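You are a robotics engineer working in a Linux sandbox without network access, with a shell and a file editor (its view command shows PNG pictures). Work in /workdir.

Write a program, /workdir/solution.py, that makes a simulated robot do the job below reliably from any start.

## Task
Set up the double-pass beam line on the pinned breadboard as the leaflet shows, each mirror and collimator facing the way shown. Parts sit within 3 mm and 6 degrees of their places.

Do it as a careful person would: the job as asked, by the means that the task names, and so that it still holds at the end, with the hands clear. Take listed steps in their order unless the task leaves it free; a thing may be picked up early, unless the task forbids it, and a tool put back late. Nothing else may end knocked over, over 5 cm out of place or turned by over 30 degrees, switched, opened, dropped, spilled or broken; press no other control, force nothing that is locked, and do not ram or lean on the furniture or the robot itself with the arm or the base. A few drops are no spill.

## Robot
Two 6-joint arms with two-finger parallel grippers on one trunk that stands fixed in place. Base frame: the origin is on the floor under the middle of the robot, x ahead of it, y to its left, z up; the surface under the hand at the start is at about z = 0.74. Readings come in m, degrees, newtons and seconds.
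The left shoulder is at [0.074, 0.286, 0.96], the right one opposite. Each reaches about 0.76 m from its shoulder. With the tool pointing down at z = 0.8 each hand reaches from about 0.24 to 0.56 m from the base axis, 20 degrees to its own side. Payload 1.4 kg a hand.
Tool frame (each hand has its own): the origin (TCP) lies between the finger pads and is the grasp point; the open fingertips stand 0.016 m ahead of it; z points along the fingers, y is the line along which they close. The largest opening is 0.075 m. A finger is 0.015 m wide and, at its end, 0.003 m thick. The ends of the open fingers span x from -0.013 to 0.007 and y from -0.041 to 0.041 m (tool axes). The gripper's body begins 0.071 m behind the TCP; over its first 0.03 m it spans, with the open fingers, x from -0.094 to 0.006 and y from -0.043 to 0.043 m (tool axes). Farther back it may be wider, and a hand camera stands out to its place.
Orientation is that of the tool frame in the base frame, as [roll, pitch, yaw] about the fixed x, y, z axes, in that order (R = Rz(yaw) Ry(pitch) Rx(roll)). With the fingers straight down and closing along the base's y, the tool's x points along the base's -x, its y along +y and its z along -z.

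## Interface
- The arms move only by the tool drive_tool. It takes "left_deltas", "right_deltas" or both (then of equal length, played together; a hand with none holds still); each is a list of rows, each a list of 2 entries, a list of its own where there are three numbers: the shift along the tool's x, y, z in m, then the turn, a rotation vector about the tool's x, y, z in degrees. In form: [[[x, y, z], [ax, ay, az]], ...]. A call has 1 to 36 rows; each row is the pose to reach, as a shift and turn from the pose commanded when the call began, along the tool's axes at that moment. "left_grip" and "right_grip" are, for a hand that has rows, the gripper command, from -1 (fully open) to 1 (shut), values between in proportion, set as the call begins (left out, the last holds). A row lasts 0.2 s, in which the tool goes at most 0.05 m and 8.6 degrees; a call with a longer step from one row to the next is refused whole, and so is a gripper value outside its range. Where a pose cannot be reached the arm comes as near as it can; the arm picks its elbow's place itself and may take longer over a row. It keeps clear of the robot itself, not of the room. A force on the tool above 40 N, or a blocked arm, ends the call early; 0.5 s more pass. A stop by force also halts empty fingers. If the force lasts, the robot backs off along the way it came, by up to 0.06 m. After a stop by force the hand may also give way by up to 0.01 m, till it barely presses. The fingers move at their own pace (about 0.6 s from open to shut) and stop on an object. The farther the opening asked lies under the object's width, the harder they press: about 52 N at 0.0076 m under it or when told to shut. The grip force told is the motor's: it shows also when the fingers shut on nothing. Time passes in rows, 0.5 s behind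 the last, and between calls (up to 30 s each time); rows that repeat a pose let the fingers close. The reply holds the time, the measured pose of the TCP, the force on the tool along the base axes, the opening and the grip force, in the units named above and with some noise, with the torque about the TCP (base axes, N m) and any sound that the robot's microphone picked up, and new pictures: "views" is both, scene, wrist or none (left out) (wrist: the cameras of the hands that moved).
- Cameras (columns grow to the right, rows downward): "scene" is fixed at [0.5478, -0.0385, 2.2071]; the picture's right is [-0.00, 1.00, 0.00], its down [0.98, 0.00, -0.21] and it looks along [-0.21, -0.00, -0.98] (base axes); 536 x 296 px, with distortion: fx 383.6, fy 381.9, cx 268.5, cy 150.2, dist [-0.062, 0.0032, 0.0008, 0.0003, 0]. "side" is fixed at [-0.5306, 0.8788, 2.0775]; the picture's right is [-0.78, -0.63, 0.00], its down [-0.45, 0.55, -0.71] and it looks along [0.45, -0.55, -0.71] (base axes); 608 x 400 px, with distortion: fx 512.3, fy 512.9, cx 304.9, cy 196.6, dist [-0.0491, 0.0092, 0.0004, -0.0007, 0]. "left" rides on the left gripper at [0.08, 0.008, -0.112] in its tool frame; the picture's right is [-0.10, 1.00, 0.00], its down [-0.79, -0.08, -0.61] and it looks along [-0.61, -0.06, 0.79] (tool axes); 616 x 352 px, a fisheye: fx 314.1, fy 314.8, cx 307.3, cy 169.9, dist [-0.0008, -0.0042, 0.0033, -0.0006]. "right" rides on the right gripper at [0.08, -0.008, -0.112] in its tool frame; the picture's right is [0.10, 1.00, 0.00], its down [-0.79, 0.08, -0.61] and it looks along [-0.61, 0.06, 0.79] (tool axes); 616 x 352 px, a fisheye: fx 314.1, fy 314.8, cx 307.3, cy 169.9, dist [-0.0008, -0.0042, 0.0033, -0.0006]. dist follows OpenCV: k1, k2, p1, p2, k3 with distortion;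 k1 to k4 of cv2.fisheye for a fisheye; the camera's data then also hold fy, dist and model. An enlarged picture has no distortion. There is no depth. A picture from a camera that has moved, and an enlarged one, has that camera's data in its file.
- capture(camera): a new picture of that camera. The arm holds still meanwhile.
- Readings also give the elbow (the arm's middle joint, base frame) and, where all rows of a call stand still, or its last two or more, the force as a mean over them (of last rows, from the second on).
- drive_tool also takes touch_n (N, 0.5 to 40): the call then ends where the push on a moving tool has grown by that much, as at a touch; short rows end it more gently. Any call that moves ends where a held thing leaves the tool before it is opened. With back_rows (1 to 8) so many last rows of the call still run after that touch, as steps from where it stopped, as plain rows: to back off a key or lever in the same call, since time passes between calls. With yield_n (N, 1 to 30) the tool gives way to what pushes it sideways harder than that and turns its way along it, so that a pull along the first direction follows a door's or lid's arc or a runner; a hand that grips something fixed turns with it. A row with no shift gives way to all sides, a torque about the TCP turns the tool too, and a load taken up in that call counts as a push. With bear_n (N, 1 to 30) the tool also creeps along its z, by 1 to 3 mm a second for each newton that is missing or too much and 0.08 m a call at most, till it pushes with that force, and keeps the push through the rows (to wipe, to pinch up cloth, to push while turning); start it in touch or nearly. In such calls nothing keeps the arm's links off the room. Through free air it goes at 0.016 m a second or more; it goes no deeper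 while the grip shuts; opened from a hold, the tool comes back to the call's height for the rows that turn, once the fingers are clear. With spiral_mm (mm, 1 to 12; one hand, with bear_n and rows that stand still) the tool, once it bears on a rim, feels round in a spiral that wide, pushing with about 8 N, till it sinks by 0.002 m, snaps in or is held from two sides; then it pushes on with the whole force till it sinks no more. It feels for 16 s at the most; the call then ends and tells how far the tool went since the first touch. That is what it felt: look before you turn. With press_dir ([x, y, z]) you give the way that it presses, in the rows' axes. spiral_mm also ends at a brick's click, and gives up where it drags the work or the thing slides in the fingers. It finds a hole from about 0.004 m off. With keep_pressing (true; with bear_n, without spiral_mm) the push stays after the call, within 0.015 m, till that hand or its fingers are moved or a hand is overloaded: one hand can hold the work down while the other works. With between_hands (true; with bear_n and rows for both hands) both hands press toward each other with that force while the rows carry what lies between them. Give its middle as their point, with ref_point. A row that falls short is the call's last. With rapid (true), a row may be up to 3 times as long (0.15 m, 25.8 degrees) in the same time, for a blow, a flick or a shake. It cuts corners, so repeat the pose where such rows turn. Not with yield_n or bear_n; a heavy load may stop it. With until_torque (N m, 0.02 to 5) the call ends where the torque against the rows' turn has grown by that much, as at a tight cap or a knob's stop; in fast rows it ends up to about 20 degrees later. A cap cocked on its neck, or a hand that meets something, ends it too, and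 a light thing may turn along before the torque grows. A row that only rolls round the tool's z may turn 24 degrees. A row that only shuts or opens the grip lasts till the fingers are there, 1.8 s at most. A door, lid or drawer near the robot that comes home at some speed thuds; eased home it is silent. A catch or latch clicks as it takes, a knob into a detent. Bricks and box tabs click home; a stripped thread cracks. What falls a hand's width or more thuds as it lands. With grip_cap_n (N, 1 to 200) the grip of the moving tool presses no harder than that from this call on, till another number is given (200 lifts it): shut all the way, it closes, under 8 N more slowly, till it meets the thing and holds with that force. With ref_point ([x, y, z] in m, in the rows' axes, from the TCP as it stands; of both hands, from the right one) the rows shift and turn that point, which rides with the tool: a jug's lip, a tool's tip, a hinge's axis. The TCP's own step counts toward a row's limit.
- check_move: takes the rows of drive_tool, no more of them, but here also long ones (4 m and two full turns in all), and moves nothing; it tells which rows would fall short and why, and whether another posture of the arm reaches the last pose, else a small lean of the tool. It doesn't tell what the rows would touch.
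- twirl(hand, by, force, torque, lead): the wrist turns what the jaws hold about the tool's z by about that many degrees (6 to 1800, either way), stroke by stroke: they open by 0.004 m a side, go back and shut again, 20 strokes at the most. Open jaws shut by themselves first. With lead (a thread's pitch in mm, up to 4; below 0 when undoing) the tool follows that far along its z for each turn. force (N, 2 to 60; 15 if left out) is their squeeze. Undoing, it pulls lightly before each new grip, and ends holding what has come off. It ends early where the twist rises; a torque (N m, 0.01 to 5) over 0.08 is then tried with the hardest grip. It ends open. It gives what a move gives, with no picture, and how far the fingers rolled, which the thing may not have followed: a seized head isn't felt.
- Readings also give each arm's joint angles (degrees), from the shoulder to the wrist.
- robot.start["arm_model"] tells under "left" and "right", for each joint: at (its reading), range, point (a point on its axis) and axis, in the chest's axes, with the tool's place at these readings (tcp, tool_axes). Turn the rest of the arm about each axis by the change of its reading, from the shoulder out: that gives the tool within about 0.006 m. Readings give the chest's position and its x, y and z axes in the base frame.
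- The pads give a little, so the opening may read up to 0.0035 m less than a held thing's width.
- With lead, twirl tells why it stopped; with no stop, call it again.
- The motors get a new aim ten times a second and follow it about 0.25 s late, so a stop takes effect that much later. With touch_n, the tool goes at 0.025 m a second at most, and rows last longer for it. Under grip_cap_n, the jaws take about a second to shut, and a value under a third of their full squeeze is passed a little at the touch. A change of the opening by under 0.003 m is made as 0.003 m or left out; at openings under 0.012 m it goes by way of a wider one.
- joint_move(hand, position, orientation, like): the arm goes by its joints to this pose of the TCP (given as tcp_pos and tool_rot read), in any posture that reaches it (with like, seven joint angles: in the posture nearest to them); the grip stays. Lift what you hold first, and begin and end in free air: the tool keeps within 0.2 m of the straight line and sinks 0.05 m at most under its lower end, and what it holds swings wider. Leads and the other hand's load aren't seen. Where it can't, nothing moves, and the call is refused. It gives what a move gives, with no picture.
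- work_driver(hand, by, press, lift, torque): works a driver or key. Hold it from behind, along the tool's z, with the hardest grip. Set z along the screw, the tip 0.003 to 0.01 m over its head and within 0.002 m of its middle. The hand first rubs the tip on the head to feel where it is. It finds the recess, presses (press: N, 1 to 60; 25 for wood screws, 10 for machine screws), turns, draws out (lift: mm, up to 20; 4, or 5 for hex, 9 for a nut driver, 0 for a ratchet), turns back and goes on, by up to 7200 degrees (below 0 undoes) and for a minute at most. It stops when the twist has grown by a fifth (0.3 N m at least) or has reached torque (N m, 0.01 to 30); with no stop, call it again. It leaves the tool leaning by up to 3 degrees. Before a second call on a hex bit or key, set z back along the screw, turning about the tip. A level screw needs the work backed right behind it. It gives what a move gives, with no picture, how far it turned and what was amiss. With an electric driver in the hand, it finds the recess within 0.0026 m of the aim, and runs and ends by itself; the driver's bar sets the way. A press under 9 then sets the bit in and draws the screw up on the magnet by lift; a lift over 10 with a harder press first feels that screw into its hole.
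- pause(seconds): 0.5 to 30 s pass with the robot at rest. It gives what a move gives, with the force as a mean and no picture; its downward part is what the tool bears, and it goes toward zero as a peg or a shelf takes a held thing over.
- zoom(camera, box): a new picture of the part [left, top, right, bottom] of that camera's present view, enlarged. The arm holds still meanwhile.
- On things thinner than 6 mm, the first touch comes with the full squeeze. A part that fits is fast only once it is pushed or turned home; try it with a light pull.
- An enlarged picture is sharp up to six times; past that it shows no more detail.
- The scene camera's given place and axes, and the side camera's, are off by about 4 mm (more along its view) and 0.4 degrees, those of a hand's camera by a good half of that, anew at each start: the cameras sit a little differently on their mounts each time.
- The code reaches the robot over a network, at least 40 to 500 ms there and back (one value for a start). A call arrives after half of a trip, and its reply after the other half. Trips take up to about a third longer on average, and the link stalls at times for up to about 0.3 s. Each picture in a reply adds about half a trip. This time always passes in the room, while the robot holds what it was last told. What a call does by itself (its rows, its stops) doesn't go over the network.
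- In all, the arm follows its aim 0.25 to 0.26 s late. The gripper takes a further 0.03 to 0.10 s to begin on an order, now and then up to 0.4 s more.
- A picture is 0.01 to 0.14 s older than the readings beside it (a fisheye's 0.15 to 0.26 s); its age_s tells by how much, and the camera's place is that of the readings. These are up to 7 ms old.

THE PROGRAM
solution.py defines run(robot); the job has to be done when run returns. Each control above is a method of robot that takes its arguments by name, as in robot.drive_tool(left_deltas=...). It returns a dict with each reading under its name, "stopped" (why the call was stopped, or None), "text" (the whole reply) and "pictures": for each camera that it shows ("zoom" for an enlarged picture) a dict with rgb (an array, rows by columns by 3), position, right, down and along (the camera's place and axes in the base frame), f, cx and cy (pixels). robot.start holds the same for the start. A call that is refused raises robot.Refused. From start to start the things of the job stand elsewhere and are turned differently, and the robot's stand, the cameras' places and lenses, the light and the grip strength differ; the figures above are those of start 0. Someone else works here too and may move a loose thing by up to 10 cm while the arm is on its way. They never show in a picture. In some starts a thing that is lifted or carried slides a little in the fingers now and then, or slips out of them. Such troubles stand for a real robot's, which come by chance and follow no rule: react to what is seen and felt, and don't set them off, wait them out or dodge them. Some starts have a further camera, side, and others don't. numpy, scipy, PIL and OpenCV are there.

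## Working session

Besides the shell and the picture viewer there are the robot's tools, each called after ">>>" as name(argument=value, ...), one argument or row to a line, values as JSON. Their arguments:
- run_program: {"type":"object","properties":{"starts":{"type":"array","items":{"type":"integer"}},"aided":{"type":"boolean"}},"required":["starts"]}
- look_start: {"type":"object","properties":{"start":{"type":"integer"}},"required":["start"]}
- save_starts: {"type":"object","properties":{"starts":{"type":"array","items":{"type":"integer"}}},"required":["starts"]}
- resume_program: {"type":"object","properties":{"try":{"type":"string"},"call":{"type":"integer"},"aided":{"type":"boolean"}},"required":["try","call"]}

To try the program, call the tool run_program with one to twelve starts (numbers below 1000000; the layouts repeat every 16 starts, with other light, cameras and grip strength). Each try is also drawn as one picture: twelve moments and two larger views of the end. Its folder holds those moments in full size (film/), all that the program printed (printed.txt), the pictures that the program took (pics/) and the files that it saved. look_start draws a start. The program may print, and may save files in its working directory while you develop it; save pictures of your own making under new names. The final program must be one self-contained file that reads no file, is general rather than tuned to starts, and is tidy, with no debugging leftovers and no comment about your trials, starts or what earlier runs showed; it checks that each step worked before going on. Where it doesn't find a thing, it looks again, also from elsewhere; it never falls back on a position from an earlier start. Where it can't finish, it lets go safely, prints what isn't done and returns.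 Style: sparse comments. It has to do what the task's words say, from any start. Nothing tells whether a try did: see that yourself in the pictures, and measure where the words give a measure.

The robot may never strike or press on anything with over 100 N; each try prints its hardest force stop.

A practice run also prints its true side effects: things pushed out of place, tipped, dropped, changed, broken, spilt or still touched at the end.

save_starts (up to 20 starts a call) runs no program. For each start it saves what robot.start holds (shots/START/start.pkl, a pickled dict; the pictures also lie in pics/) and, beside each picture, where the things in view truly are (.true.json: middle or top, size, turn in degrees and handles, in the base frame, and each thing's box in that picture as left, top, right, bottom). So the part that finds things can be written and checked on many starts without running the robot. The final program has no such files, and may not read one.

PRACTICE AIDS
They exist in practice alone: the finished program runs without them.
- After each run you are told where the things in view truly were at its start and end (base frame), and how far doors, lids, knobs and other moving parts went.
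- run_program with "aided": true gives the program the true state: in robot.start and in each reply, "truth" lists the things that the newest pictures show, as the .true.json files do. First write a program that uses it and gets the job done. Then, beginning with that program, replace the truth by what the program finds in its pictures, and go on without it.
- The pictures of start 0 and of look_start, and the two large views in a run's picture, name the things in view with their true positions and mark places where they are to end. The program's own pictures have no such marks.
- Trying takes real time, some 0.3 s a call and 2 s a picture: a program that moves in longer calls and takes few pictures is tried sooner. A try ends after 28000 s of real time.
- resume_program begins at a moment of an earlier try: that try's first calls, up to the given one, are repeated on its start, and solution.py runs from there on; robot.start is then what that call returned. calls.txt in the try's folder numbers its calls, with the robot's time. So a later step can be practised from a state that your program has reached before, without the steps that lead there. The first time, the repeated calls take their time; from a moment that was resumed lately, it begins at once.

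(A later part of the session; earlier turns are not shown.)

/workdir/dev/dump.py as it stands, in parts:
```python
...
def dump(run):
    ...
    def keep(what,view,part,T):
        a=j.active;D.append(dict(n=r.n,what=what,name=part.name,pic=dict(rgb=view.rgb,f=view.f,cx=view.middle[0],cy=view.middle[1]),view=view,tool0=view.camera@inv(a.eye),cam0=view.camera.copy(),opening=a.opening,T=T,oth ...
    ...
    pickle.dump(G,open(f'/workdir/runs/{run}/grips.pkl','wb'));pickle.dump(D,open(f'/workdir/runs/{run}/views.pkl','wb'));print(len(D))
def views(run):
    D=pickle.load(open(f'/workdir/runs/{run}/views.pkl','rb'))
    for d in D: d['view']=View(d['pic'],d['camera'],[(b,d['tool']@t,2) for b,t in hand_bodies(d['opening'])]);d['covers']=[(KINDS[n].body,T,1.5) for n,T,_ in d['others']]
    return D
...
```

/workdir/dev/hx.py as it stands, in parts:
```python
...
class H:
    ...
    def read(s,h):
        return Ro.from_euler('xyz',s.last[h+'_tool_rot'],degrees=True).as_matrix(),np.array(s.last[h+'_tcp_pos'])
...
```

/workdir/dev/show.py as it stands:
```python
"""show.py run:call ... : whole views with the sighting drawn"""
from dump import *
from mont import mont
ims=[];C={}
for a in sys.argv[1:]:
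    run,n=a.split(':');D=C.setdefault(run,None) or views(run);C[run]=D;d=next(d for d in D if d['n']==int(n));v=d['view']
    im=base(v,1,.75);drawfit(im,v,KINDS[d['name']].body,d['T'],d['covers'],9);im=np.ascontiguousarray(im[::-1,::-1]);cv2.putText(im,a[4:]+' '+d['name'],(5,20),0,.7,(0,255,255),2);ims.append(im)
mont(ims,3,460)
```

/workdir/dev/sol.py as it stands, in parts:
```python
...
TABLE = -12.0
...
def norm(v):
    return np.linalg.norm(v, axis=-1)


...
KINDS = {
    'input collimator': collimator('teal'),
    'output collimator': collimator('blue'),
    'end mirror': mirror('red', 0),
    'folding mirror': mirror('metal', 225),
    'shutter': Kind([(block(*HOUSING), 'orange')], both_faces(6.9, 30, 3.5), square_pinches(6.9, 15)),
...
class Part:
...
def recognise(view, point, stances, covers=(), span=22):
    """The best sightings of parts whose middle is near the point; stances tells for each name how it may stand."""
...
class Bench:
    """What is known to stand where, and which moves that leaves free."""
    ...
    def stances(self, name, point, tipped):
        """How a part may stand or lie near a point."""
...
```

```bash
cd /workdir && awk -F'[[ ]' '($2>=195 && $2<=330) || /CARRY/' runs/024_start54/log.txt | cut -c1-210 | head -150
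```

```text
== CARRY isolator>None l c4.8 tilt55/55 w28 room14/29 skew-15
== CARRY iris>7 r c1.0 tilt35/35 w7 room56/42
== CARRY input co>0 l c1.2 tilt35/35 w14 room102/26
[198 327s]  sight input collimator 0.66 [0.14 0.87 0.24 0.02 0.04 0.32] z -11.9
[200 330s]  reach mm [ 0.26 -0.59 -1.64] give -0.002
[201 331s]  sight input collimator 0.65 [ 0.09  0.02  0.   -0.05 -0.01 -0.38] z -11.9
[201 331s]  home_in True 0 nudges [-0.26  0.19  0.18]
[202 333s]  reach mm [ 0.49 -1.99 -0.25] give -0.004
[203 335s]  home_in True 1 nudges [-0.11  0.25  0.09]
[204 336s]  grip 0 -> 13.0
[207 345s]  load 0.68 [-0.1, 0.4, 0.1, 0.3, 0.1, 0.4]  
[209 351s]  reach mm [ 0.58 -0.78  3.24] give -0.001
[210 352s]  load 0.69 [3.0, 0.4, -0.2, 0.3, 6.8, 0.7] SLID 
[210 352s]  board ('0.85 n165', [-0.19, -0.24, 0.29, 0.04, 0.02, -0.1], [0.2, 0.06, 0.33, 0.12, 0.16, 0.09])
[210 352s]  off goal [ 1.14 -0.41 14.65 -5.77 -0.05 -0.06] corr [-0.02  0.28 -0.23]
[213 362s]  reach mm [-3.37  1.22 -4.73] give 0.006
[214 363s]  load 0.60 [-0.1, 0.1, 0.1, 0.0, -0.0, 0.0]  
[214 363s]  board ('0.83 n161', [0.8, -0.42, 0.93, -0.04, -0.09, 0.02], [0.2, 0.05, 0.29, 0.1, 0.15, 0.08])
[214 363s]  off goal [-0.67 -2.31  8.09 -0.8   0.6  -0.25] corr [-0.32  0.14 -0.36]
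[224 390s]  home_in False 10 nudges [-0.39  0.13  0.18]
[225 391s]  load 0.61 [-0.1, 0.1, 0.1, -0.0, -0.0, -0.0]  
[225 391s]  board ('0.82 n161', [-0.12, -1.53, 0.22, -0.05, -0.04, -0.08], [0.2, 0.06, 0.29, 0.1, 0.15, 0.08])
[225 391s]  off goal [-0.39  0.95  9.98  0.33  0.72  0.11] corr [-0.04  1.22 -0.1 ]
[227 404s]  shake [ 0.94  1.18 -1.58]
[229 406s]  load 0.66 [0.1, 0.1, 0.2, -0.1, -0.0, 0.0]  
[229 406s]  board ('0.82 n160', [0.14, -0.37, 0.06, 0.03, -0.01, -0.01], [0.19, 0.06, 0.28, 0.1, 0.14, 0.08])
[229 406s]  off goal [-0.17  0.97  8.61  0.31  1.18 -0.19] corr [-0.11  0.28 -0.12]
[229 406s]  PRESS False
[232 417s]  reach mm [ 1.22 -0.18  0.65] give 0.005
[233 417s]  load 0.60 [0.1, 0.1, 0.3, -0.1, -0.0, 0.0]  
[233 417s]  board ('0.85 n172', [0.17, 0.13, -0.13, 0.01, 0.02, 0.01], [0.2, 0.06, 0.26, 0.09, 0.13, 0.08])
[233 417s]  off goal [ 2.22  2.92 14.16  0.94 -0.07  0.24] corr [-0.1  -0.08  0.09]
[234 421s]  home_in True 1 nudges [-0.02  0.04 -0.12]
[235 421s]  load 0.61 [0.1, 0.1, 0.2, -0.1, -0.0, 0.1]  
[235 422s]  board ('0.85 n163', [0.02, 0.17, -0.3, 0.03, 0.05, 0.02], [0.2, 0.06, 0.28, 0.1, 0.14, 0.08])
[235 422s]  off goal [ 0.46  2.07 13.62  0.74  0.24  0.4 ] corr [ 0.03 -0.14  0.21]
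[237 435s]  shake [ 0.75  0.23 -1.52]
[239 438s]  load 0.63 [0.1, 0.1, 0.2, -0.1, -0.0, -0.1]  
[239 438s]  board ('0.84 n160', [0.27, 0.36, -0.04, 0.03, 0.01, 0.01], [0.19, 0.05, 0.28, 0.1, 0.14, 0.08])
[239 438s]  off goal [-0.54  1.32  8.42  0.19  0.48  0.25] corr [-0.21 -0.29 -0.04]
[239 438s]  PRESS False
[242 449s]  reach mm [ 0.41 -0.67 -0.08] give 0.021
[243 450s]  load 0.62 [-0.0, 0.0, 0.3, -0.0, -0.0, 0.0]  
[243 450s]  board ('0.85 n165', [0.47, 0.46, 0.14, 0.02, -0.02, 0.05], [0.2, 0.06, 0.28, 0.1, 0.14, 0.08])
[243 450s]  off goal [ 1.84  0.84 12.84  0.35 -0.41 -0.15] corr [-0.27 -0.41 -0.18]
[246 459s]  home_in True 3 nudges [-0.11 -0.11 -0.11]
[247 460s]  load 0.66 [-0.1, 0.1, 0.3, -0.0, -0.0, -0.0]  
[247 460s]  board ('0.85 n164', [0.34, 0.69, -0.09, 0.06, 0.02, 0.07], [0.19, 0.06, 0.28, 0.1, 0.14, 0.08])
[247 460s]  off goal [ 0.36  0.16 12.14  0.13 -0.23  0.07] corr [-0.11 -0.63 -0.07]
[249 471s]  shake [ 0.23 -0.04 -1.84]
[251 473s]  load 0.64 [0.1, 0.1, 0.0, -0.1, -0.0, -0.1]  
[251 473s]  board ('0.84 n161', [0.45, 0.45, 0.08, 0.03, -0.02, 0.03], [0.19, 0.05, 0.27, 0.1, 0.14, 0.08])
[251 473s]  off goal [ 0.01 -0.69  7.96 -0.22  0.05 -0.28] corr [-0.31 -0.43 -0.15]
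[251 473s]  PRESS False
[254 482s]  reach mm [-0.15 -0.8   0.33] give 0.026
[255 483s]  load 0.62 [0.1, -0.0, 0.1, -0.0, -0.0, 0.1]  
[255 483s]  board ('0.85 n169', [-0.32, -0.42, 0.32, -0.02, 0.02, -0.08], [0.2, 0.06, 0.27, 0.1, 0.13, 0.08])
[255 483s]  off goal [ 0.54  3.08 13.54  0.44 -0.02 -0.05] corr [ 0.08  0.42 -0.24]
[255 483s]  home_in True 0 nudges [ 0.01 -0.   -0.05]
[256 484s]  load 0.63 [0.0, 0.1, 0.2, -0.1, -0.0, 0.1]  
[256 484s]  board ('0.84 n169', [-0.23, -0.35, 0.32, -0.01, 0.01, -0.06], [0.2, 0.06, 0.27, 0.1, 0.13, 0.08])
[256 484s]  off goal [ 0.51  3.18 13.5   0.43  0.01 -0.02] corr [ 0.04  0.35 -0.25]
[258 496s]  shake [ 1.12 -0.95 -1.5 ]
[260 498s]  load 0.65 [0.0, 0.1, 0.1, -0.1, -0.0, -0.1]  
[260 498s]  board ('0.84 n161', [0.43, 0.64, -0.15, 0.02, 0.01, 0.05], [0.19, 0.05, 0.28, 0.1, 0.14, 0.08])
[260 498s]  off goal [ 0.57  2.94  8.37  0.23  0.34 -0.13] corr [-0.25 -0.61  0.08]
[260 498s]  PRESS False
[263 509s]  reach mm [ 2.82 -2.18  2.24] give 0.017
[264 510s]  load 0.61 [0.1, 0.0, 0.0, -0.1, -0.0, -0.0]  
[264 510s]  board ('0.85 n172', [-0.18, -0.9, 0.15, -0.04, -0.02, -0.07], [0.21, 0.06, 0.26, 0.1, 0.13, 0.09])
[264 510s]  off goal [ 2.43  2.25 15.87  1.19 -0.21 -0.01] corr [-0.    0.87 -0.03]
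[265 512s]  home_in True 1 nudges [ 0.1  -0.01 -0.08]
[266 513s]  load 0.60 [0.1, 0.1, 0.0, -0.1, -0.0, 0.0]  
[266 514s]  board ('0.85 n165', [-0.24, -0.47, 0.14, -0.02, 0.01, -0.04], [0.2, 0.06, 0.28, 0.1, 0.14, 0.08])
[266 514s]  off goal [ 0.9   0.07 14.44  0.7   0.18  0.1 ] corr [ 0.1   0.46 -0.07]
[268 525s]  shake [-1.11 -0.42 -3.82]
[270 528s]  load 0.60 [0.3, 0.3, -0.2, -0.2, -0.0, -0.2]  
[270 528s]  board ('0.80 n152', [0.08, -0.36, 0.02, -0.01, -0.02, 0.01], [0.23, 0.06, 0.31, 0.12, 0.15, 0.08])
[270 528s]  off goal [ 0.18 -3.35  1.03 -0.19  0.48  0.4 ] corr [-0.04  0.32 -0.01]
[270 528s]  PRESS False
[273 538s]  reach mm [ 0.77 -0.87  1.27] give 0.026
[274 539s]  load 0.60 [0.2, -0.1, -0.1, -0.0, -0.0, 0.0]  
[274 539s]  board ('0.85 n170', [-0.32, -0.26, -0.04, 0.01, 0.05, -0.03], [0.2, 0.06, 0.27, 0.1, 0.13, 0.08])
[274 539s]  off goal [ 2.08  5.04 14.73  0.72 -0.16 -0.29] corr [0.21 0.24 0.03]
[275 542s]  home_in True 1 nudges [0.07 0.02 0.1 ]
[276 542s]  load 0.64 [0.1, 0.0, 0.1, -0.1, -0.0, 0.0]  
[276 543s]  board ('0.85 n168', [-0.15, -0.3, 0.31, -0.03, 0.01, -0.03], [0.2, 0.06, 0.26, 0.1, 0.13, 0.08])
[276 543s]  off goal [ 1.    4.28 13.88  0.49  0.05 -0.18] corr [ 0.06  0.28 -0.22]
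[278 555s]  shake [ 2.62  1.09 -6.53]
[279 563s]  shake [ 3.11  0.9  -0.23]
[281 566s]  load 0.60 [-0.1, 0.1, -0.0, -0.1, -0.0, -0.2]  
[281 566s]  board ('0.83 n153', [0.17, 0.25, -0.1, 0.04, 0.0, 0.02], [0.19, 0.05, 0.28, 0.1, 0.14, 0.08])
[281 566s]  off goal [-0.96  6.17  3.56  0.35  0.39 -0.14] corr [-0.11 -0.24 -0.02]
[281 566s]  PRESS False
[284 576s]  reach mm [0.65 0.33 0.56] give 0.019
[285 577s]  load 0.61 [-0.0, 0.0, -0.1, -0.0, -0.1, 0.0]  
[285 577s]  board ('0.84 n169', [-0.08, 0.19, -0.22, 0.01, 0.05, 0.0], [0.2, 0.06, 0.27, 0.1, 0.14, 0.08])
[285 577s]  off goal [ 0.98  2.34 14.41  0.8   0.1   0.01] corr [ 0.08 -0.17  0.2 ]
[285 577s]  home_in True 0 nudges [0.08 0.08 0.01]
[286 578s]  load 0.62 [0.1, 0.0, -0.3, -0.1, -0.1, -0.0]  
[286 578s]  board ('0.85 n170', [-0.05, 0.2, -0.2, 0.01, 0.05, 0.01], [0.2, 0.06, 0.27, 0.1, 0.13, 0.08])
[286 578s]  off goal [ 1.02  2.09 14.49  0.81  0.09  0.03] corr [ 0.06 -0.19  0.18]
[288 590s]  shake [-0.03 -1.35 -1.62]
[290 592s]  load 0.62 [-0.1, 0.1, 0.1, -0.0, -0.0, -0.0]  
[290 593s]  board ('0.83 n161', [-0.37, -0.8, 0.14, -0.0, -0.0, -0.06], [0.19, 0.05, 0.28, 0.1, 0.14, 0.08])
[290 593s]  off goal [ 0.64  1.18  8.72  0.35  0.64 -0.16] corr [ 0.17  0.8  -0.12]
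[290 593s]  PRESS False
[293 602s]  reach mm [ 1.06 -0.01  2.7 ] give 0.014
[294 603s]  load 0.62 [0.1, 0.0, -0.1, -0.0, -0.1, -0.0]  
[294 603s]  board ('0.85 n170', [-0.42, 0.18, -0.48, 0.06, 0.08, -0.03], [0.2, 0.06, 0.27, 0.1, 0.13, 0.09])
[294 603s]  off goal [ 0.7   2.83 16.33  1.18 -0.24  0.24] corr [ 0.22 -0.11  0.27]
[294 603s]  home_in True 0 nudges [ 0.26  0.03 -0.11]
[295 604s]  load 0.62 [0.1, 0.1, -0.3, -0.1, -0.1, -0.1]  
[295 604s]  board ('0.85 n170', [-0.34, 0.11, -0.36, 0.05, 0.06, -0.03], [0.2, 0.06, 0.26, 0.1, 0.13, 0.09])
[295 604s]  off goal [ 0.65  2.72 16.4   1.18 -0.22  0.34] corr [ 0.2  -0.07  0.21]
[297 616s]  shake [ 1.85  0.69 -1.7 ]
[299 619s]  load 0.63 [-0.1, 0.1, 0.1, -0.1, -0.1, -0.1]  
[299 619s]  board ('0.84 n160', [0.45, 0.19, 0.1, 0.01, -0.02, 0.07], [0.19, 0.05, 0.28, 0.1, 0.14, 0.08])
[299 619s]  off goal [-0.72  2.57  8.58  0.37  0.12  0.07] corr [-0.22 -0.23 -0.13]
[299 619s]  PRESS False
[300 622s] !! perform: the input collimator did not go home
[303 629s]  load 0.60 [-0.0, 0.1, 0.1, 0.2, -0.1, -0.1]  
[305 637s]  reach mm [ 3.5  -0.12  4.03] give 0.011
[306 638s]  grip 26 -> 26.0
[307 641s] 
== CARRY isolator>1 l c1.4 tilt40/40 w28 room51/21
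[310 646s]  sight isolator 0.61 [-1.12  2.02  3.04 -1.08  0.35  1.73] z -9.0
[312 650s]  reach mm [4.6  0.4  1.94] give 0.014
[313 651s]  sight isolator 0.63 [ 0.63 -1.98  0.51 -2.06 -0.19 -4.14] z -8.4
[316 656s]  reach mm [2.76 0.46 2.75] give 0.014
[317 657s]  sight isolator 0.67 [ 0.36 -1.5  -0.62 -1.03 -0.35  1.2 ] z -8.9
[318 660s]  home_in True 1 nudges [ 0.32  0.41 -0.24]
[319 662s]  reach mm [ 1.57  0.58 -0.43] give 0.013
[320 664s]  home_in True 1 nudges [-0.03  0.28 -0.26]
[321 665s]  grip 0 -> 27.5
[324 675s]  load 0.76 [-2.1, -0.1, 0.0, 0.8, -8.0, -0.3] SLID 
[324 675s] !! perform: the isolator has shifted too much in the fingers
[327 683s]  load 0.72 [0.1, -0.0, -0.1, 0.1, 0.1, -0.1]  
[329 690s]  reach mm [-0.26  0.78  1.6 ] give 0.009
[330 691s]  grip 40 -> 39.5
== CARRY holder>6 r c1.4 tilt35/35 w14 room14/35
== CARRY modulato>4 r c1.7 tilt45/45 w24 room47/35
== CARRY holder>2 l c1.8 tilt45/45 w14 room49/22
== CARRY splitter>3 r c3.3 tilt50/50 w24 room37/21
== CARRY input co>0 l c3.5 tilt50/50 w14 room77/75
== CARRY isolator>1 l c3.9 tilt40/40 w28 room67/21
== CARRY holder>None l c3.0 tilt35/35 w14 room33/81
== CARRY holder>5 r c1.3 tilt35/35 w14 room32/20
== CARRY end mirr>None l c5.8 tilt10/10 w28 room64/55
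== CARRY end mirr>8 r c4.5 tilt30/30 w10 room33/7
```

```bash
cd /workdir && cat dev/fake.py runs/013_start17/solution.py; echo ----; cat dev/t13.py; echo ----; cat dev/t14.py; echo ---; cat dev/truth.py; cat dev/viz.py dev/mont.py; df -h /workdir | tail -1
```

```text
from rec import *
from viz import *
import truth,glob
NAME={'shutter block':'shutter','splitter block':'splitter','iris mount':'iris','slotted holder':'holder','half-wave plate':'red frame','framed lens':'blue frame','quarter-wave plate':'yellow frame'}
RUNS=['012_start2','012_start9']+[f'013_start{s}' for s in (17,19,20,21,22,23,24,27,28,29,30,31)]
def trueparts(s):
    T=truth.layout(s%16);return [Part(NAME.get(n,n),shift(x,y,RACK_FLOOR if 'frame' in NAME.get(n,n) else TABLE)@turn('z',a)) for n,x,y,a in truth.parts(T)+[('green frame',-41.3,-314,-90)]]
class Fake:
    def __init__(s,run):
        s.r=Replay(run);s.start=s.r.start;s.tiles=pickle.load(open(f'/workdir/runs/{run}/tiles.pkl','rb'))[0];s.n=0;s.num=int(run.split('start')[1])
    def joint_move(s,**k): return s.r.joint_move(**k)
    def zoom(s,camera,box):
        s.n+=1
        if s.n<=1:
            out=s.r.zoom();
            if s.n==1: s.wide=out['pictures']['zoom']
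            return out
        L=s.start['pictures']['scene'];C=picture_pose(L);c=(np.array(box[:2])+box[2:])/2
        d=unit(np.r_[(c-(L['cx'],L['cy']))/L['f'],1]);x=unit(np.cross((0,1,0),d));R=C[:3,:3]@np.array([x,np.cross(d,x),d]).T
        H,W=L['rgb'].shape[:2];z=W/(box[2]-box[0]);f=L['f']*z;K=np.array([[f,0,W/2],[0,f,H/2],[0,0,1]]);k=2 if z<4.5 else 1
        out=np.zeros((H*k,W*k,3),np.uint8)
        for t in [s.wide]+s.tiles:
            Kt=np.array([[t['f'],0,t['cx']],[0,t['f'],t['cy']],[0,0,1]]);M=np.array([[k,0,(k-1)/2],[0,k,(k-1)/2],[0,0,1]])@K@R.T@picture_pose(t)[:3,:3]@inv(Kt)
            m=np.zeros(t['rgb'].shape[:2],np.uint8);m[3:-3,3:-3]=1;m=cv2.warpPerspective(m,M,(W*k,H*k),flags=0)>0
            if m.any(): out[m]=cv2.warpPerspective(t['rgb'],M,(W*k,H*k),flags=cv2.INTER_CUBIC)[m]
        return {'pictures':{'zoom':dict(rgb=cv2.resize(out,(W,H),interpolation=cv2.INTER_AREA),f=f,cx=W/2,cy=H/2,position=L['position'],right=R[:,0],down=R[:,1],along=R[:,2])}}
def job(run):
    r=Fake(run);j=Job(r);j.find_board();return j,trueparts(r.num)
import sys; sys.path.insert(0,'/workdir/dev')
from rec import *
import sol
from sol import *
def run(robot):
    r=Rec(robot);j=Job(r);log=open('log.txt','w');t=time.time()
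    f=j.find_board()
    print(f.score,f.count,untwist(inv(j.overhead.stand)),file=log)
    L=j.overhead.lens;cam=j.overhead.stand@picture_pose(L);H,W=L['rgb'].shape[:2]
    P=np.array([(x,y,z) for x in range(-280,361,20) for y in range(-400,441,20) for z in(-10,)]+[(300,y,250) for y in range(-340,300,20)]+[(230,y,130) for y in range(-340,300,20)])
    C=apply(inv(cam),P);n=C[:,:2]/C[:,2:];u=np.array([L['cx'],L['cy']])+L['f']*n*(1+L['dist'][0]*(n*n).sum(1))[:,None]
    h=H//6;w=W//6;cells=np.unique(np.floor(u/(w-8,h-8)).astype(int),axis=0);tiles=[]
    for c in cells:
        o=np.clip(c*(w-8,h-8)-4,0,(W-w,H-h));tiles.append(robot.zoom(camera='scene',box=[*o.tolist(),*(o+(w,h)).tolist()])['pictures']['zoom'])
    pickle.dump((tiles,j.overhead.stand,[a.read for a in j.arms]),open('tiles.pkl','wb'))
----
from fake import *
R=pickle.load(open('/tmp/R0.pkl','rb'))+pickle.load(open('/tmp/R1.pkl','rb'))
def rests(n): return [shift(z=RACK_FLOOR if 'frame' in n else TABLE)]
ims=[]
for run,n in(('012_start2','red frame'),('013_start24','red frame'),('013_start27','red frame'),('013_start20','input collimator')):
    j,P=job(run);p=[p for p in P if p.name==n][0];v=j.overhead.look(p.middle,190);S=recognise(v,p.middle,[n],(),rests);s=S[0]
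    i=drawfit(base(v,1.6),v,KINDS[s.name].body,s.T,r=8)
    pts=np.array([(*r[-2:],5) for r in R if r[0]==run and r[2]==0]);dots(i,v,v.pixels(pts),[(0,0,255)]*99,30)
    ims.append(label(i,f'{n} {s.score:.2f} {untwist(inv(p.T)@s.T)[[0,1,5]]}'))
mont(ims,2)
----
from fake import *
import sys
W={}
for run in RUNS[int(sys.argv[1])::2]:
    j,P=job(run);t=time.time();L=locate_leaflet(j.overhead.look((220,-20,60),560));j.bench.leaflet=(leaflet_stand(215),L);j.look_at=lambda *a:None;j.survey();E=[]
    for s in j.bench.parts:
        p=min((p for p in P if p.name==s.name),key=lambda p:norm(p.T[:3,3]-s.T[:3,3]));d=untwist(inv(p.T)@s.T);E.append((norm(d[:2]),abs((d[5]+90)%180-90 if p.kind.twofold else d[5])))
    print(run[9:],j.bench.missing(),np.max(E,0),round(time.time()-t),end='; ',flush=True);W[j.overhead.robot.num%16]=L
pickle.dump(W,open(f'leaf{sys.argv[1]}.pkl','wb'))
if sys.argv[1]=='0': print({n:[T[2,:3].round(1).tolist() for T in k.rests] for n,k in KINDS.items() if n in('end mirror','iris','holder','red frame','input collimator')})
---
import pickle,json,glob,numpy as np
def layout(s):
    d={}
    for f in glob.glob(f'/workdir/shots/{s}/pics/*.true.json'):
        j=json.load(open(f));j=j if isinstance(j,list) else j.get('things',j)
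        for t in j: d[(t['name'],tuple(t['centre']))]=t
    return list(d.values())
OFF={'input collimator':-4,'output collimator':-4,'end mirror':2,'folding mirror':-4.5}
def board(T):
    l=[t for t in T if t['name']=='framed lens'][0]['centre'];return np.array([l[0]*1000-30.7,l[1]*1000+266,752])
def parts(T,b=None):
    b=board(T) if b is None else b;out=[]
    for t in T:
        a=np.radians(t['yaw']);c=np.array(t['centre'])*1000-b;o=OFF.get(t['name'],0)
        out.append((t['name'],c[0]-o*np.cos(a),c[1]-o*np.sin(a),t['yaw']))
    return out
if __name__=='__main__':
    import cv2
    im=np.full((700,1000,3),255,np.uint8);A=[];gaps=[]
    cv2.rectangle(im,(500-194,350-79),(500+194,350+79),(0,0,0))
    for s in range(16):
        T=layout(s);P=[p for p in parts(T) if 'plate' not in p[0] and 'lens' not in p[0]];print(s,len(P),board(T),end='; ')
        X=np.array([p[1:3] for p in P]);D=np.linalg.norm(X[:,None]-X,axis=2)+np.eye(len(X))*1e3;gaps.append(D.min())
        for n,x,y,a in P:
            A.append((x,y));cv2.polylines(im,[cv2.boxPoints(((500-y,350-x),(54,24),-a)).astype(int)],True,(200,100,0))
    A=np.array(A);print(A.min(0),A.max(0),np.round(gaps));cv2.imwrite('../v.png',im)
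import cv2,numpy as np,sol
from sol import *
from mont import mont
def base(v,sc=1.5,gamma=0.8): return cv2.resize((255*(v.rgb[:,:,::-1]/255.)**gamma).astype(np.uint8),None,fx=sc,fy=sc,interpolation=cv2.INTER_CUBIC)
def dots(im,v,U,cols,r=7):
    sc=im.shape[1]/v.size[0]
    for (x,y),c in zip(U,cols):
        if abs(x)<3000 and abs(y)<3000: cv2.circle(im,(int((x+.5)*sc*8-4),int((y+.5)*sc*8-4)),r,c,-1,cv2.LINE_AA,3)
    return im
def drawfit(im,v,body,T,covers=(),r=7):
    E=v.edges_of(body,T,covers)
    if len(E[0])==0: return im
    o,w,J=v.edge_offsets(T,E,2);s=np.sqrt(w)*np.exp(-.5*(o/.9)**2)
    return dots(im,v,v.pixels(apply(T,E[0])),[(0,255,0) if k>.5 else (255,0,255) for k in s],r)
def label(im,t,y=18): cv2.putText(im,t,(5,y),0,.6,(0,0,0),4);cv2.putText(im,t,(5,y),0,.6,(0,255,255),1);return im
def loadviews(run):
    import pickle
    return [View(p,c,[(b,T@t,2.5) for b,t in hand_bodies(o)]) for p,c,T,o in pickle.load(open(f'/workdir/runs/{run}/views.pkl','rb'))]
import sys,cv2,numpy as np,glob
def mont(ims,cols,size=None,out='/workdir/v.png'):
    h=max(i.shape[0] for i in ims);w=max(i.shape[1] for i in ims)
    ims=[cv2.copyMakeBorder(i,0,h-i.shape[0],0,w-i.shape[1],cv2.BORDER_CONSTANT) for i in ims]
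    if size: ims=[cv2.resize(i,(size,int(size*h/w)),interpolation=cv2.INTER_AREA if size<w else cv2.INTER_CUBIC) for i in ims]
    while len(ims)%cols: ims.append(ims[0]*0)
    cv2.imwrite(out,np.vstack([np.hstack(ims[i:i+cols]) for i in range(0,len(ims),cols)]))
if __name__=='__main__':
    cols=int(sys.argv[1]);size=int(sys.argv[2]);mont([cv2.imread(f) for f in sys.argv[3:]],cols,size)
/dev/vda        252G   11G   71G  14% /
```

```bash
cd /workdir && awk -F'[[ ]' '($2>=702 && $2<=790) || (/CARRY/ && n>=702 && n<=790) {print} /^\[/{n=$2}' runs/024_start54/log.txt | grep -vE 'reach|home_in|board|load|off goal' | cut -c1-260 | head -50; for s in 50 53 54 56 57; do grep -m1 survey runs/024_start$s/log.txt | grep -oE ', [0-9.]+\)' | tr -d ',)' | sort -n | tr -d '\n'; echo; done
```

```text
[702 1541s]  grip 22 -> 22.0
[705 1546s]  sight folding mirror 0.56 [-0.14  0.76 -0.23 -0.07  0.05  0.12] z -0.2
[705 1546s]  JUDGE folding mirror 9 9 True
[705 1554s] 
== CARRY red fram>13 r c4.3 tilt55/55 w6 room96/23
[708 1562s]  sight red frame 0.81 [ 1.05  0.12 -0.74  0.22 -0.21  0.02] z -6.7
[711 1567s]  sight red frame 0.00 [ 0.04 -2.27 -0.21 -0.01  0.1   0.03] z -6.9
[712 1575s] 
== CARRY yellow f>15 r c0.9 tilt35/35 w6 room105/27
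[715 1584s]  sight yellow frame 0.74 [ 0.62 -0.47 -0.32  0.19  0.16 -0.12] z -6.3
[718 1589s]  sight yellow frame 0.70 [-0.16 -0.16 -0.24 -0.04  0.26  0.01] z -6.5
[721 1594s]  grip 0 -> 5.0
[734 1637s]  shake [ -1.03  -0.92 -17.98]
[735 1645s]  shake [ 0.27 -0.31 -1.51]
[737 1648s]  PRESS True
[738 1650s]  grip 18 -> 18.0
[741 1654s]  sight yellow frame 0.91 [-0.34 -0.09 -0.18 -0.02 -0.05  0.63] z 7.8
[741 1654s]  JUDGE yellow frame 15 15 True
[741 1660s] 
== CARRY blue fra>14 r c1.2 tilt40/40 w6 room84/33
[744 1667s]  sight blue frame 0.78 [ 0.54 -0.3  -0.45  0.32 -0.13  0.36] z -6.4
[747 1671s]  sight blue frame 0.81 [ 0.03 -0.5  -0.09 -0.01  0.09 -0.  ] z -6.5
[749 1674s]  grip 0 -> 5.0
[761 1708s]  shake [ -0.85  -0.9  -18.69]
[762 1715s]  shake [ 0.26 -0.42 -1.68]
[764 1717s]  PRESS True
[765 1719s]  grip 18 -> 18.0
[768 1723s]  sight blue frame 0.82 [ 1.34 -0.48 -0.08  0.01  0.08  0.33] z 7.9
[768 1723s]  JUDGE blue frame 14 14 True
[768 1729s] 
== CARRY None
[772 1744s]  sight input collimator 0.70 [-0.39 -1.37  0.29  0.03 -0.17 -0.67] z 0.3
[772 1744s]  JUDGE input collimator 0 0 True
[772 1744s]  sight isolator 0.70 [-0.13  0.25 -0.17 -1.13  0.79 -0.83] z -0.2
[772 1744s]  sight holder 0.61 [ 0.95  0.79 -0.21  0.02  0.04 -0.22] z -0.2
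[772 1744s]  sight splitter 0.69 [ 1.11  0.47 -0.4  -0.11  0.03 -0.17] z -0.4
[776 1755s]  sight modulator 0.69 [ 0.15  0.5  -0.2   0.01  0.01 -0.17] z -0.2
[776 1755s]  JUDGE modulator 4 4 True
[776 1755s]  sight holder 0.80 [-0.04  0.87  0.21 -0.01 -0.02 -0.17] z 0.2
[776 1755s]  sight holder 0.58 [-0.22 -0.72  0.09  0.03 -0.    0.25] z 0.1
[776 1756s]  sight iris 0.69 [ 0.6   0.88  0.3  -0.06  0.02 -0.46] z 0.3
[776 1756s]  sight blue frame 0.85 [ 0.31 -0.33 -0.07  0.   -0.03  0.12] z 7.9
[776 1756s]  sight yellow frame 0.82 [ 0.01 -0.57 -0.16 -0.02 -0.02 -0.02] z 7.8
[778 1759s]  sight end mirror 0.56 [-0.89 -1.28  0.1  -0.    0.02  0.23] z 0.1
[778 1759s]  JUDGE end mirror 8 8 True
[782 1770s]  sight folding mirror 0.62 [-0.69 -0.42  0.56  0.01  0.    0.38] z 0.6
[782 1770s]  JUDGE folding mirror 9 9 True
[786 1779s]  sight output collimator 0.65 [ 0.26  0.53  0.36  0.03 -0.21  0.84] z 0.4
[786 1779s]  JUDGE output collimator 12 12 True
[786 1779s] INSPECTED undone ['holder', 'shutter', 'red frame', 'green frame']
 0.58 0.61 0.62 0.62 0.63 0.63 0.64 0.64 0.66 0.68 0.69 0.69 0.69 0.7 0.72 0.74 0.76
 0.47 0.53 0.57 0.59 0.59 0.6 0.62 0.62 0.68 0.68 0.7 0.71 0.72 0.74 0.74 0.79 0.84
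 0.58 0.6 0.61 0.61 0.63 0.63 0.63 0.64 0.68 0.69 0.71 0.72 0.75 0.76 0.77 0.78 0.89
 0.58 0.6 0.62 0.64 0.65 0.66 0.66 0.66 0.66 0.67 0.67 0.69 0.71 0.71 0.73 0.74 0.75
 0.61 0.64 0.65 0.68 0.68 0.7 0.7 0.7 0.7 0.71 0.72 0.72 0.74 0.74 0.74 0.81 0.81
```

```bash
cd /workdir && grep -h -A8 'CARRY red' runs/02[034]*/log.txt | grep -E 'CARRY|sight red' | cut -c1-120; cd dev; export OMP_NUM_THREADS=1 OPENBLAS_NUM_THREADS=1; python3 show.py 024_start54:708 024_start54:711 024_start54:313 024_start54:214 024_start54:270 024_start54:281
```

```text
== CARRY red fram>13 r c0.4 tilt15/15 w6 room84/40
[727 1442s]  sight red frame 0.76 [-0.24 -0.12  1.22 -0.21 -0.42  2.55] z -4.8
[730 1446s]  sight red frame 0.65 [ 0.07  1.63 -1.3   0.48  0.53 -0.81] z -6.1
== CARRY red fram>13 r c1.4 tilt40/40 w6 room99/25
[855 1970s]  sight red frame 0.87 [ 1.35 -2.61  0.    0.09  0.2   0.12] z -6.1
[858 1974s]  sight red frame 0.81 [ 0.62 -0.24 -0.05 -0.01  0.09  0.69] z -6.2
== CARRY red fram>None r c1.7 tilt25/25 w6 room81/37
[614 1228s]  sight red frame 0.70 [-0.73 -0.56 -0.56 -0.24  1.23 -2.85] z -6.7
[617 1232s]  sight red frame 0.61 [ 0.51 -0.6   0.63  0.54 -1.29 -3.21] z -6.0
== CARRY red fram>13 r c0.4 tilt20/20 w6 room97/31
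[509 1068s]  sight red frame 0.94 [-0.12 -0.19 -2.04 -0.38  0.85  0.23] z -8.1
[512 1072s]  sight red frame 0.75 [-1.15  0.16  0.05  0.02  2.25  0.32] z -8.0
== CARRY red fram>13 r c0.4 tilt20/20 w6 room97/31
[3 13s]  sight red frame 0.85 [ 0.22 -0.8  -0.28  0.05  0.36  0.17] z -6.4
[6 17s]  sight red frame 0.86 [ 0.48 -0.12 -0.38  0.01  0.03 -0.1 ] z -6.7
== CARRY red fram>13 r c3.2 tilt50/50 w6 room84/22
[619 1306s]  sight red frame 0.82 [ 1.28 -0.63 -0.54  0.26 -0.11 -0.09] z -6.6
[622 1311s]  sight red frame 0.85 [ 0.64  0.24 -0.6  -0.01 -0.02  0.18] z -7.2
== CARRY red fram>13 r c1.4 tilt40/40 w6 room98/26
[802 1602s]  sight red frame 0.78 [ 1.52 -1.3  -0.75  0.48 -0.13  0.28] z -6.8
[805 1607s]  sight red frame 0.84 [ 0.41  0.78 -0.58 -0.03  0.02  0.02] z -7.3
== CARRY red fram>13 r c4.3 tilt55/55 w6 room96/23
[708 1562s]  sight red frame 0.81 [ 1.05  0.12 -0.74  0.22 -0.21  0.02] z -6.7
[711 1567s]  sight red frame 0.00 [ 0.04 -2.27 -0.21 -0.01  0.1   0.03] z -6.9
== CARRY yellow f>15 r c0.9 tilt35/35 w6 room105/27
== CARRY red fram>None r c2.7 tilt35/35 w6 room102/19
[608 1366s]  sight red frame 0.77 [ 1.14  1.23 -0.59  0.35  0.1  -0.45] z -6.5
[611 1371s]  sight red frame 0.78 [ 0.08 -0.47 -0.16  0.    0.01 -0.02] z -6.7
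== CARRY red fram>13 l c1.0 tilt35/35 w6 room21/83
[633 1434s]  sight red frame 0.80 [-0.4  -0.94  0.37  0.02  0.2   0.3 ] z 8.4
[636 1439s]  sight red frame 0.82 [ 0.28  0.25  0.01 -0.04 -0.14 -0.37] z 8.4
== CARRY red fram>13 r c1.8 tilt40/40 w6 room99/16
[594 1385s]  sight red frame 0.81 [ 0.41 -0.96  0.33 -0.36  0.24 -0.08] z -5.7
[597 1390s]  sight red frame 0.86 [-0.03  0.23 -0.06  0.01 -0.03  0.12] z -5.8
```

View /workdir/v.png

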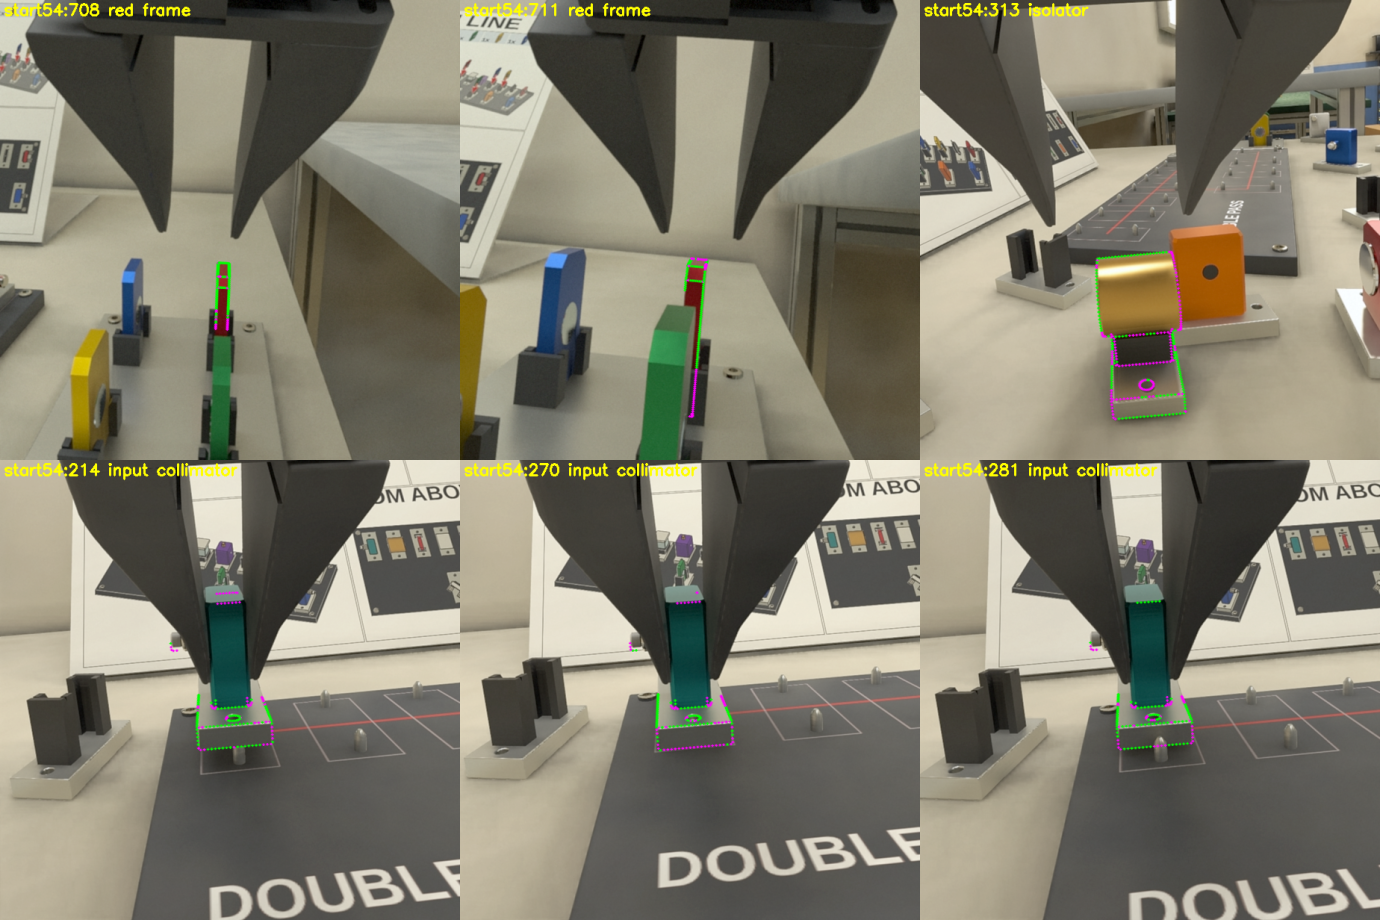

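```bash
cd /workdir && cp -r src src_v4 && cd dev && cat > t33.py <<'E'
"""recognition in recorded wrist views, all kinds and all rests as candidates"""
from dump import *
import sol
out=[]
for run in sys.argv[2:]:
    D=views(run);last=None
    for d in D:
        if d['what']!='loose' or d['name']==last: continue
        last=d['name'];b=Bench([]);p=Part(d['name'],d['T']);rng=np.random.default_rng(d['n'])
        pt=p.middle*(1,1,0)+np.r_[rng.normal(0,5,2),TABLE+15]
        if 'frame' in d['name'] and d['name'][0]!='r': continue
        st={n:b.stances(n,pt,True) for n in KINDS if 'frame' not in n or n[0]=='r'};t=time.time()
        S=recognise(d['view'],pt,st,d['covers'])
        R=[(s.name,s.score,s.explained,s.T[2,2],s.name==p.name and norm(s.T[:3,3]-p.T[:3,3])<5 and s.T[2,2]>.9 and (p.kind.twofold or s.T[:3,0]@p.T[:3,0]>0)) for s in S]
        out.append((run,d['n'],p.name,R,time.time()-t))
pickle.dump(out,open(f'/tmp/w{sys.argv[1]}.pkl','wb'))
E
cat > t33s.py <<'E'
import pickle,numpy as np
O=pickle.load(open('/tmp/w0.pkl','rb'))+pickle.load(open('/tmp/w1.pkl','rb'))
ok=[o for o in O if o[3] and o[3][0][4]];print(len(ok),len(O),np.mean([o[4] for o in O]))
print('right: score',np.percentile([o[3][0][1] for o in ok],(0,5,25,50)).round(2),'expl',np.percentile([o[3][0][2] for o in ok],(0,5,25,50)).round(2))
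for o in O:
    if o not in ok or o[3][0][1]<.5: print(o[0][-2:],o[1],o[2],[(r[0][:8],round(float(r[1]),2),round(float(r[2]),2),round(float(r[3]),1),int(r[4])) for r in o[3][:3]])
W=sorted([(round(float(r[1]),2),round(float(r[2]),2),round(float(r[3]),1),r[0][:8],o[2][:8]) for o in ok for r in o[3] if r[0]!=o[2] or r[3]<.9],key=lambda w:-w[0]*w[1]**.5)
print(W[:16])
E
export OMP_NUM_THREADS=1 OPENBLAS_NUM_THREADS=1; (python3 t33.py 0 024_start50 024_start53 & python3 t33.py 1 024_start54 024_start56 & wait); python3 t33s.py
```

```text
bash:  7384 Killed                     python3 t33.py 0 024_start50 024_start53
Traceback (most recent call last):
  File "/workdir/dev/t33s.py", line 2, in <module>
    O=pickle.load(open('/tmp/w0.pkl','rb'))+pickle.load(open('/tmp/w1.pkl','rb'))
                  ~~~~^^^^^^^^^^^^^^^^^^^^
FileNotFoundError: [Errno 2] No such file or directory: '/tmp/w0.pkl'
```

```bash
cd /workdir/dev && python3 - <<'E'
s=open('dump.py').read()
s=s.replace("def views(run):\n    D=pickle.load(open(f'/workdir/runs/{run}/views.pkl','rb'))\n","def views(run,keep=lambda d:True):\n    D=[d for d in pickle.load(open(f'/workdir/runs/{run}/views.pkl','rb')) if keep(d)]\n")
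open('dump.py','w').write(s)
s=open('t33.py').read().replace("D=views(run);","D=None;D=views(run,lambda d:d['what']=='loose');");open('t33.py','w').write(s)
s=open('show.py').read().replace("or views(run)","or views(run,lambda d:f\"{run}:{d['n']}\" in sys.argv)");open('show.py','w').write(s)
E
export OMP_NUM_THREADS=1 OPENBLAS_NUM_THREADS=1; python3 t33.py 0 024_start50 024_start53; python3 t33s.py
```

```text
52 56 3.3574356607028415
right: score [0.46 0.55 0.66 0.71] expl [0.45 0.48 0.63 0.67]
50 757 input collimator [('input co', 0.7, 0.75, 1.0, 0), ('input co', 0.68, 0.77, 1.0, 1), ('input co', 0.43, 0.57, -0.3, 0)]
53 131 holder [('holder', 0.49, 0.65, 1.0, 1), ('holder', 0.49, 0.65, 1.0, 1)]
53 802 red frame [('red fram', 0.73, 0.57, 1.0, 0), ('red fram', 0.52, 0.46, -0.0, 0), ('red fram', 0.52, 0.46, -0.0, 0)]
54 310 isolator [('isolator', 0.58, 0.5, 1.0, 0), ('isolator', 0.53, 0.47, 1.0, 0), ('splitter', 0.35, 0.51, 1.0, 0)]
54 681 folding mirror [('folding ', 0.49, 0.65, 1.0, 1), ('folding ', 0.36, 0.57, 1.0, 0)]
54 708 red frame [('red fram', 0.84, 0.66, 1.0, 0), ('red fram', 0.84, 0.66, 1.0, 0), ('red fram', 0.52, 0.53, 0.0, 0)]
56 546 folding mirror [('folding ', 0.46, 0.8, 1.0, 1), ('folding ', 0.39, 0.67, 1.0, 0), ('end mirr', 0.15, 0.71, 1.0, 0)]
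[(0.83, 0.56, -1.0, 'red fram', 'red fram'), (0.83, 0.56, -1.0, 'red fram', 'red fram'), (0.51, 0.64, 1.0, 'folding ', 'end mirr'), (0.58, 0.49, -1.0, 'red fram', 'red fram'), (0.58, 0.49, -1.0, 'red fram', 'red fram'), (0.54, 0.5, 1.0, 'red fram', 'end mirr'), (0.54, 0.48, -1.0, 'red fram', 'end mirr'), (0.54, 0.48, -1.0, 'red fram', 'end mirr'), (0.52, 0.48, -1.0, 'red fram', 'end mirr'), (0.54, 0.44, 1.0, 'red fram', 'end mirr'), (0.54, 0.44, -1.0, 'red fram', 'end mirr'), (0.45, 0.62, 1.0, 'splitter', 'output c'), (0.51, 0.45, -1.0, 'red fram', 'end mirr'), (0.47, 0.48, 1.0, 'red fram', 'end mirr'), (0.51, 0.4, -0.3, 'splitter', 'isolator'), (0.43, 0.49, -1.0, 'red fram', 'end mirr')]
```

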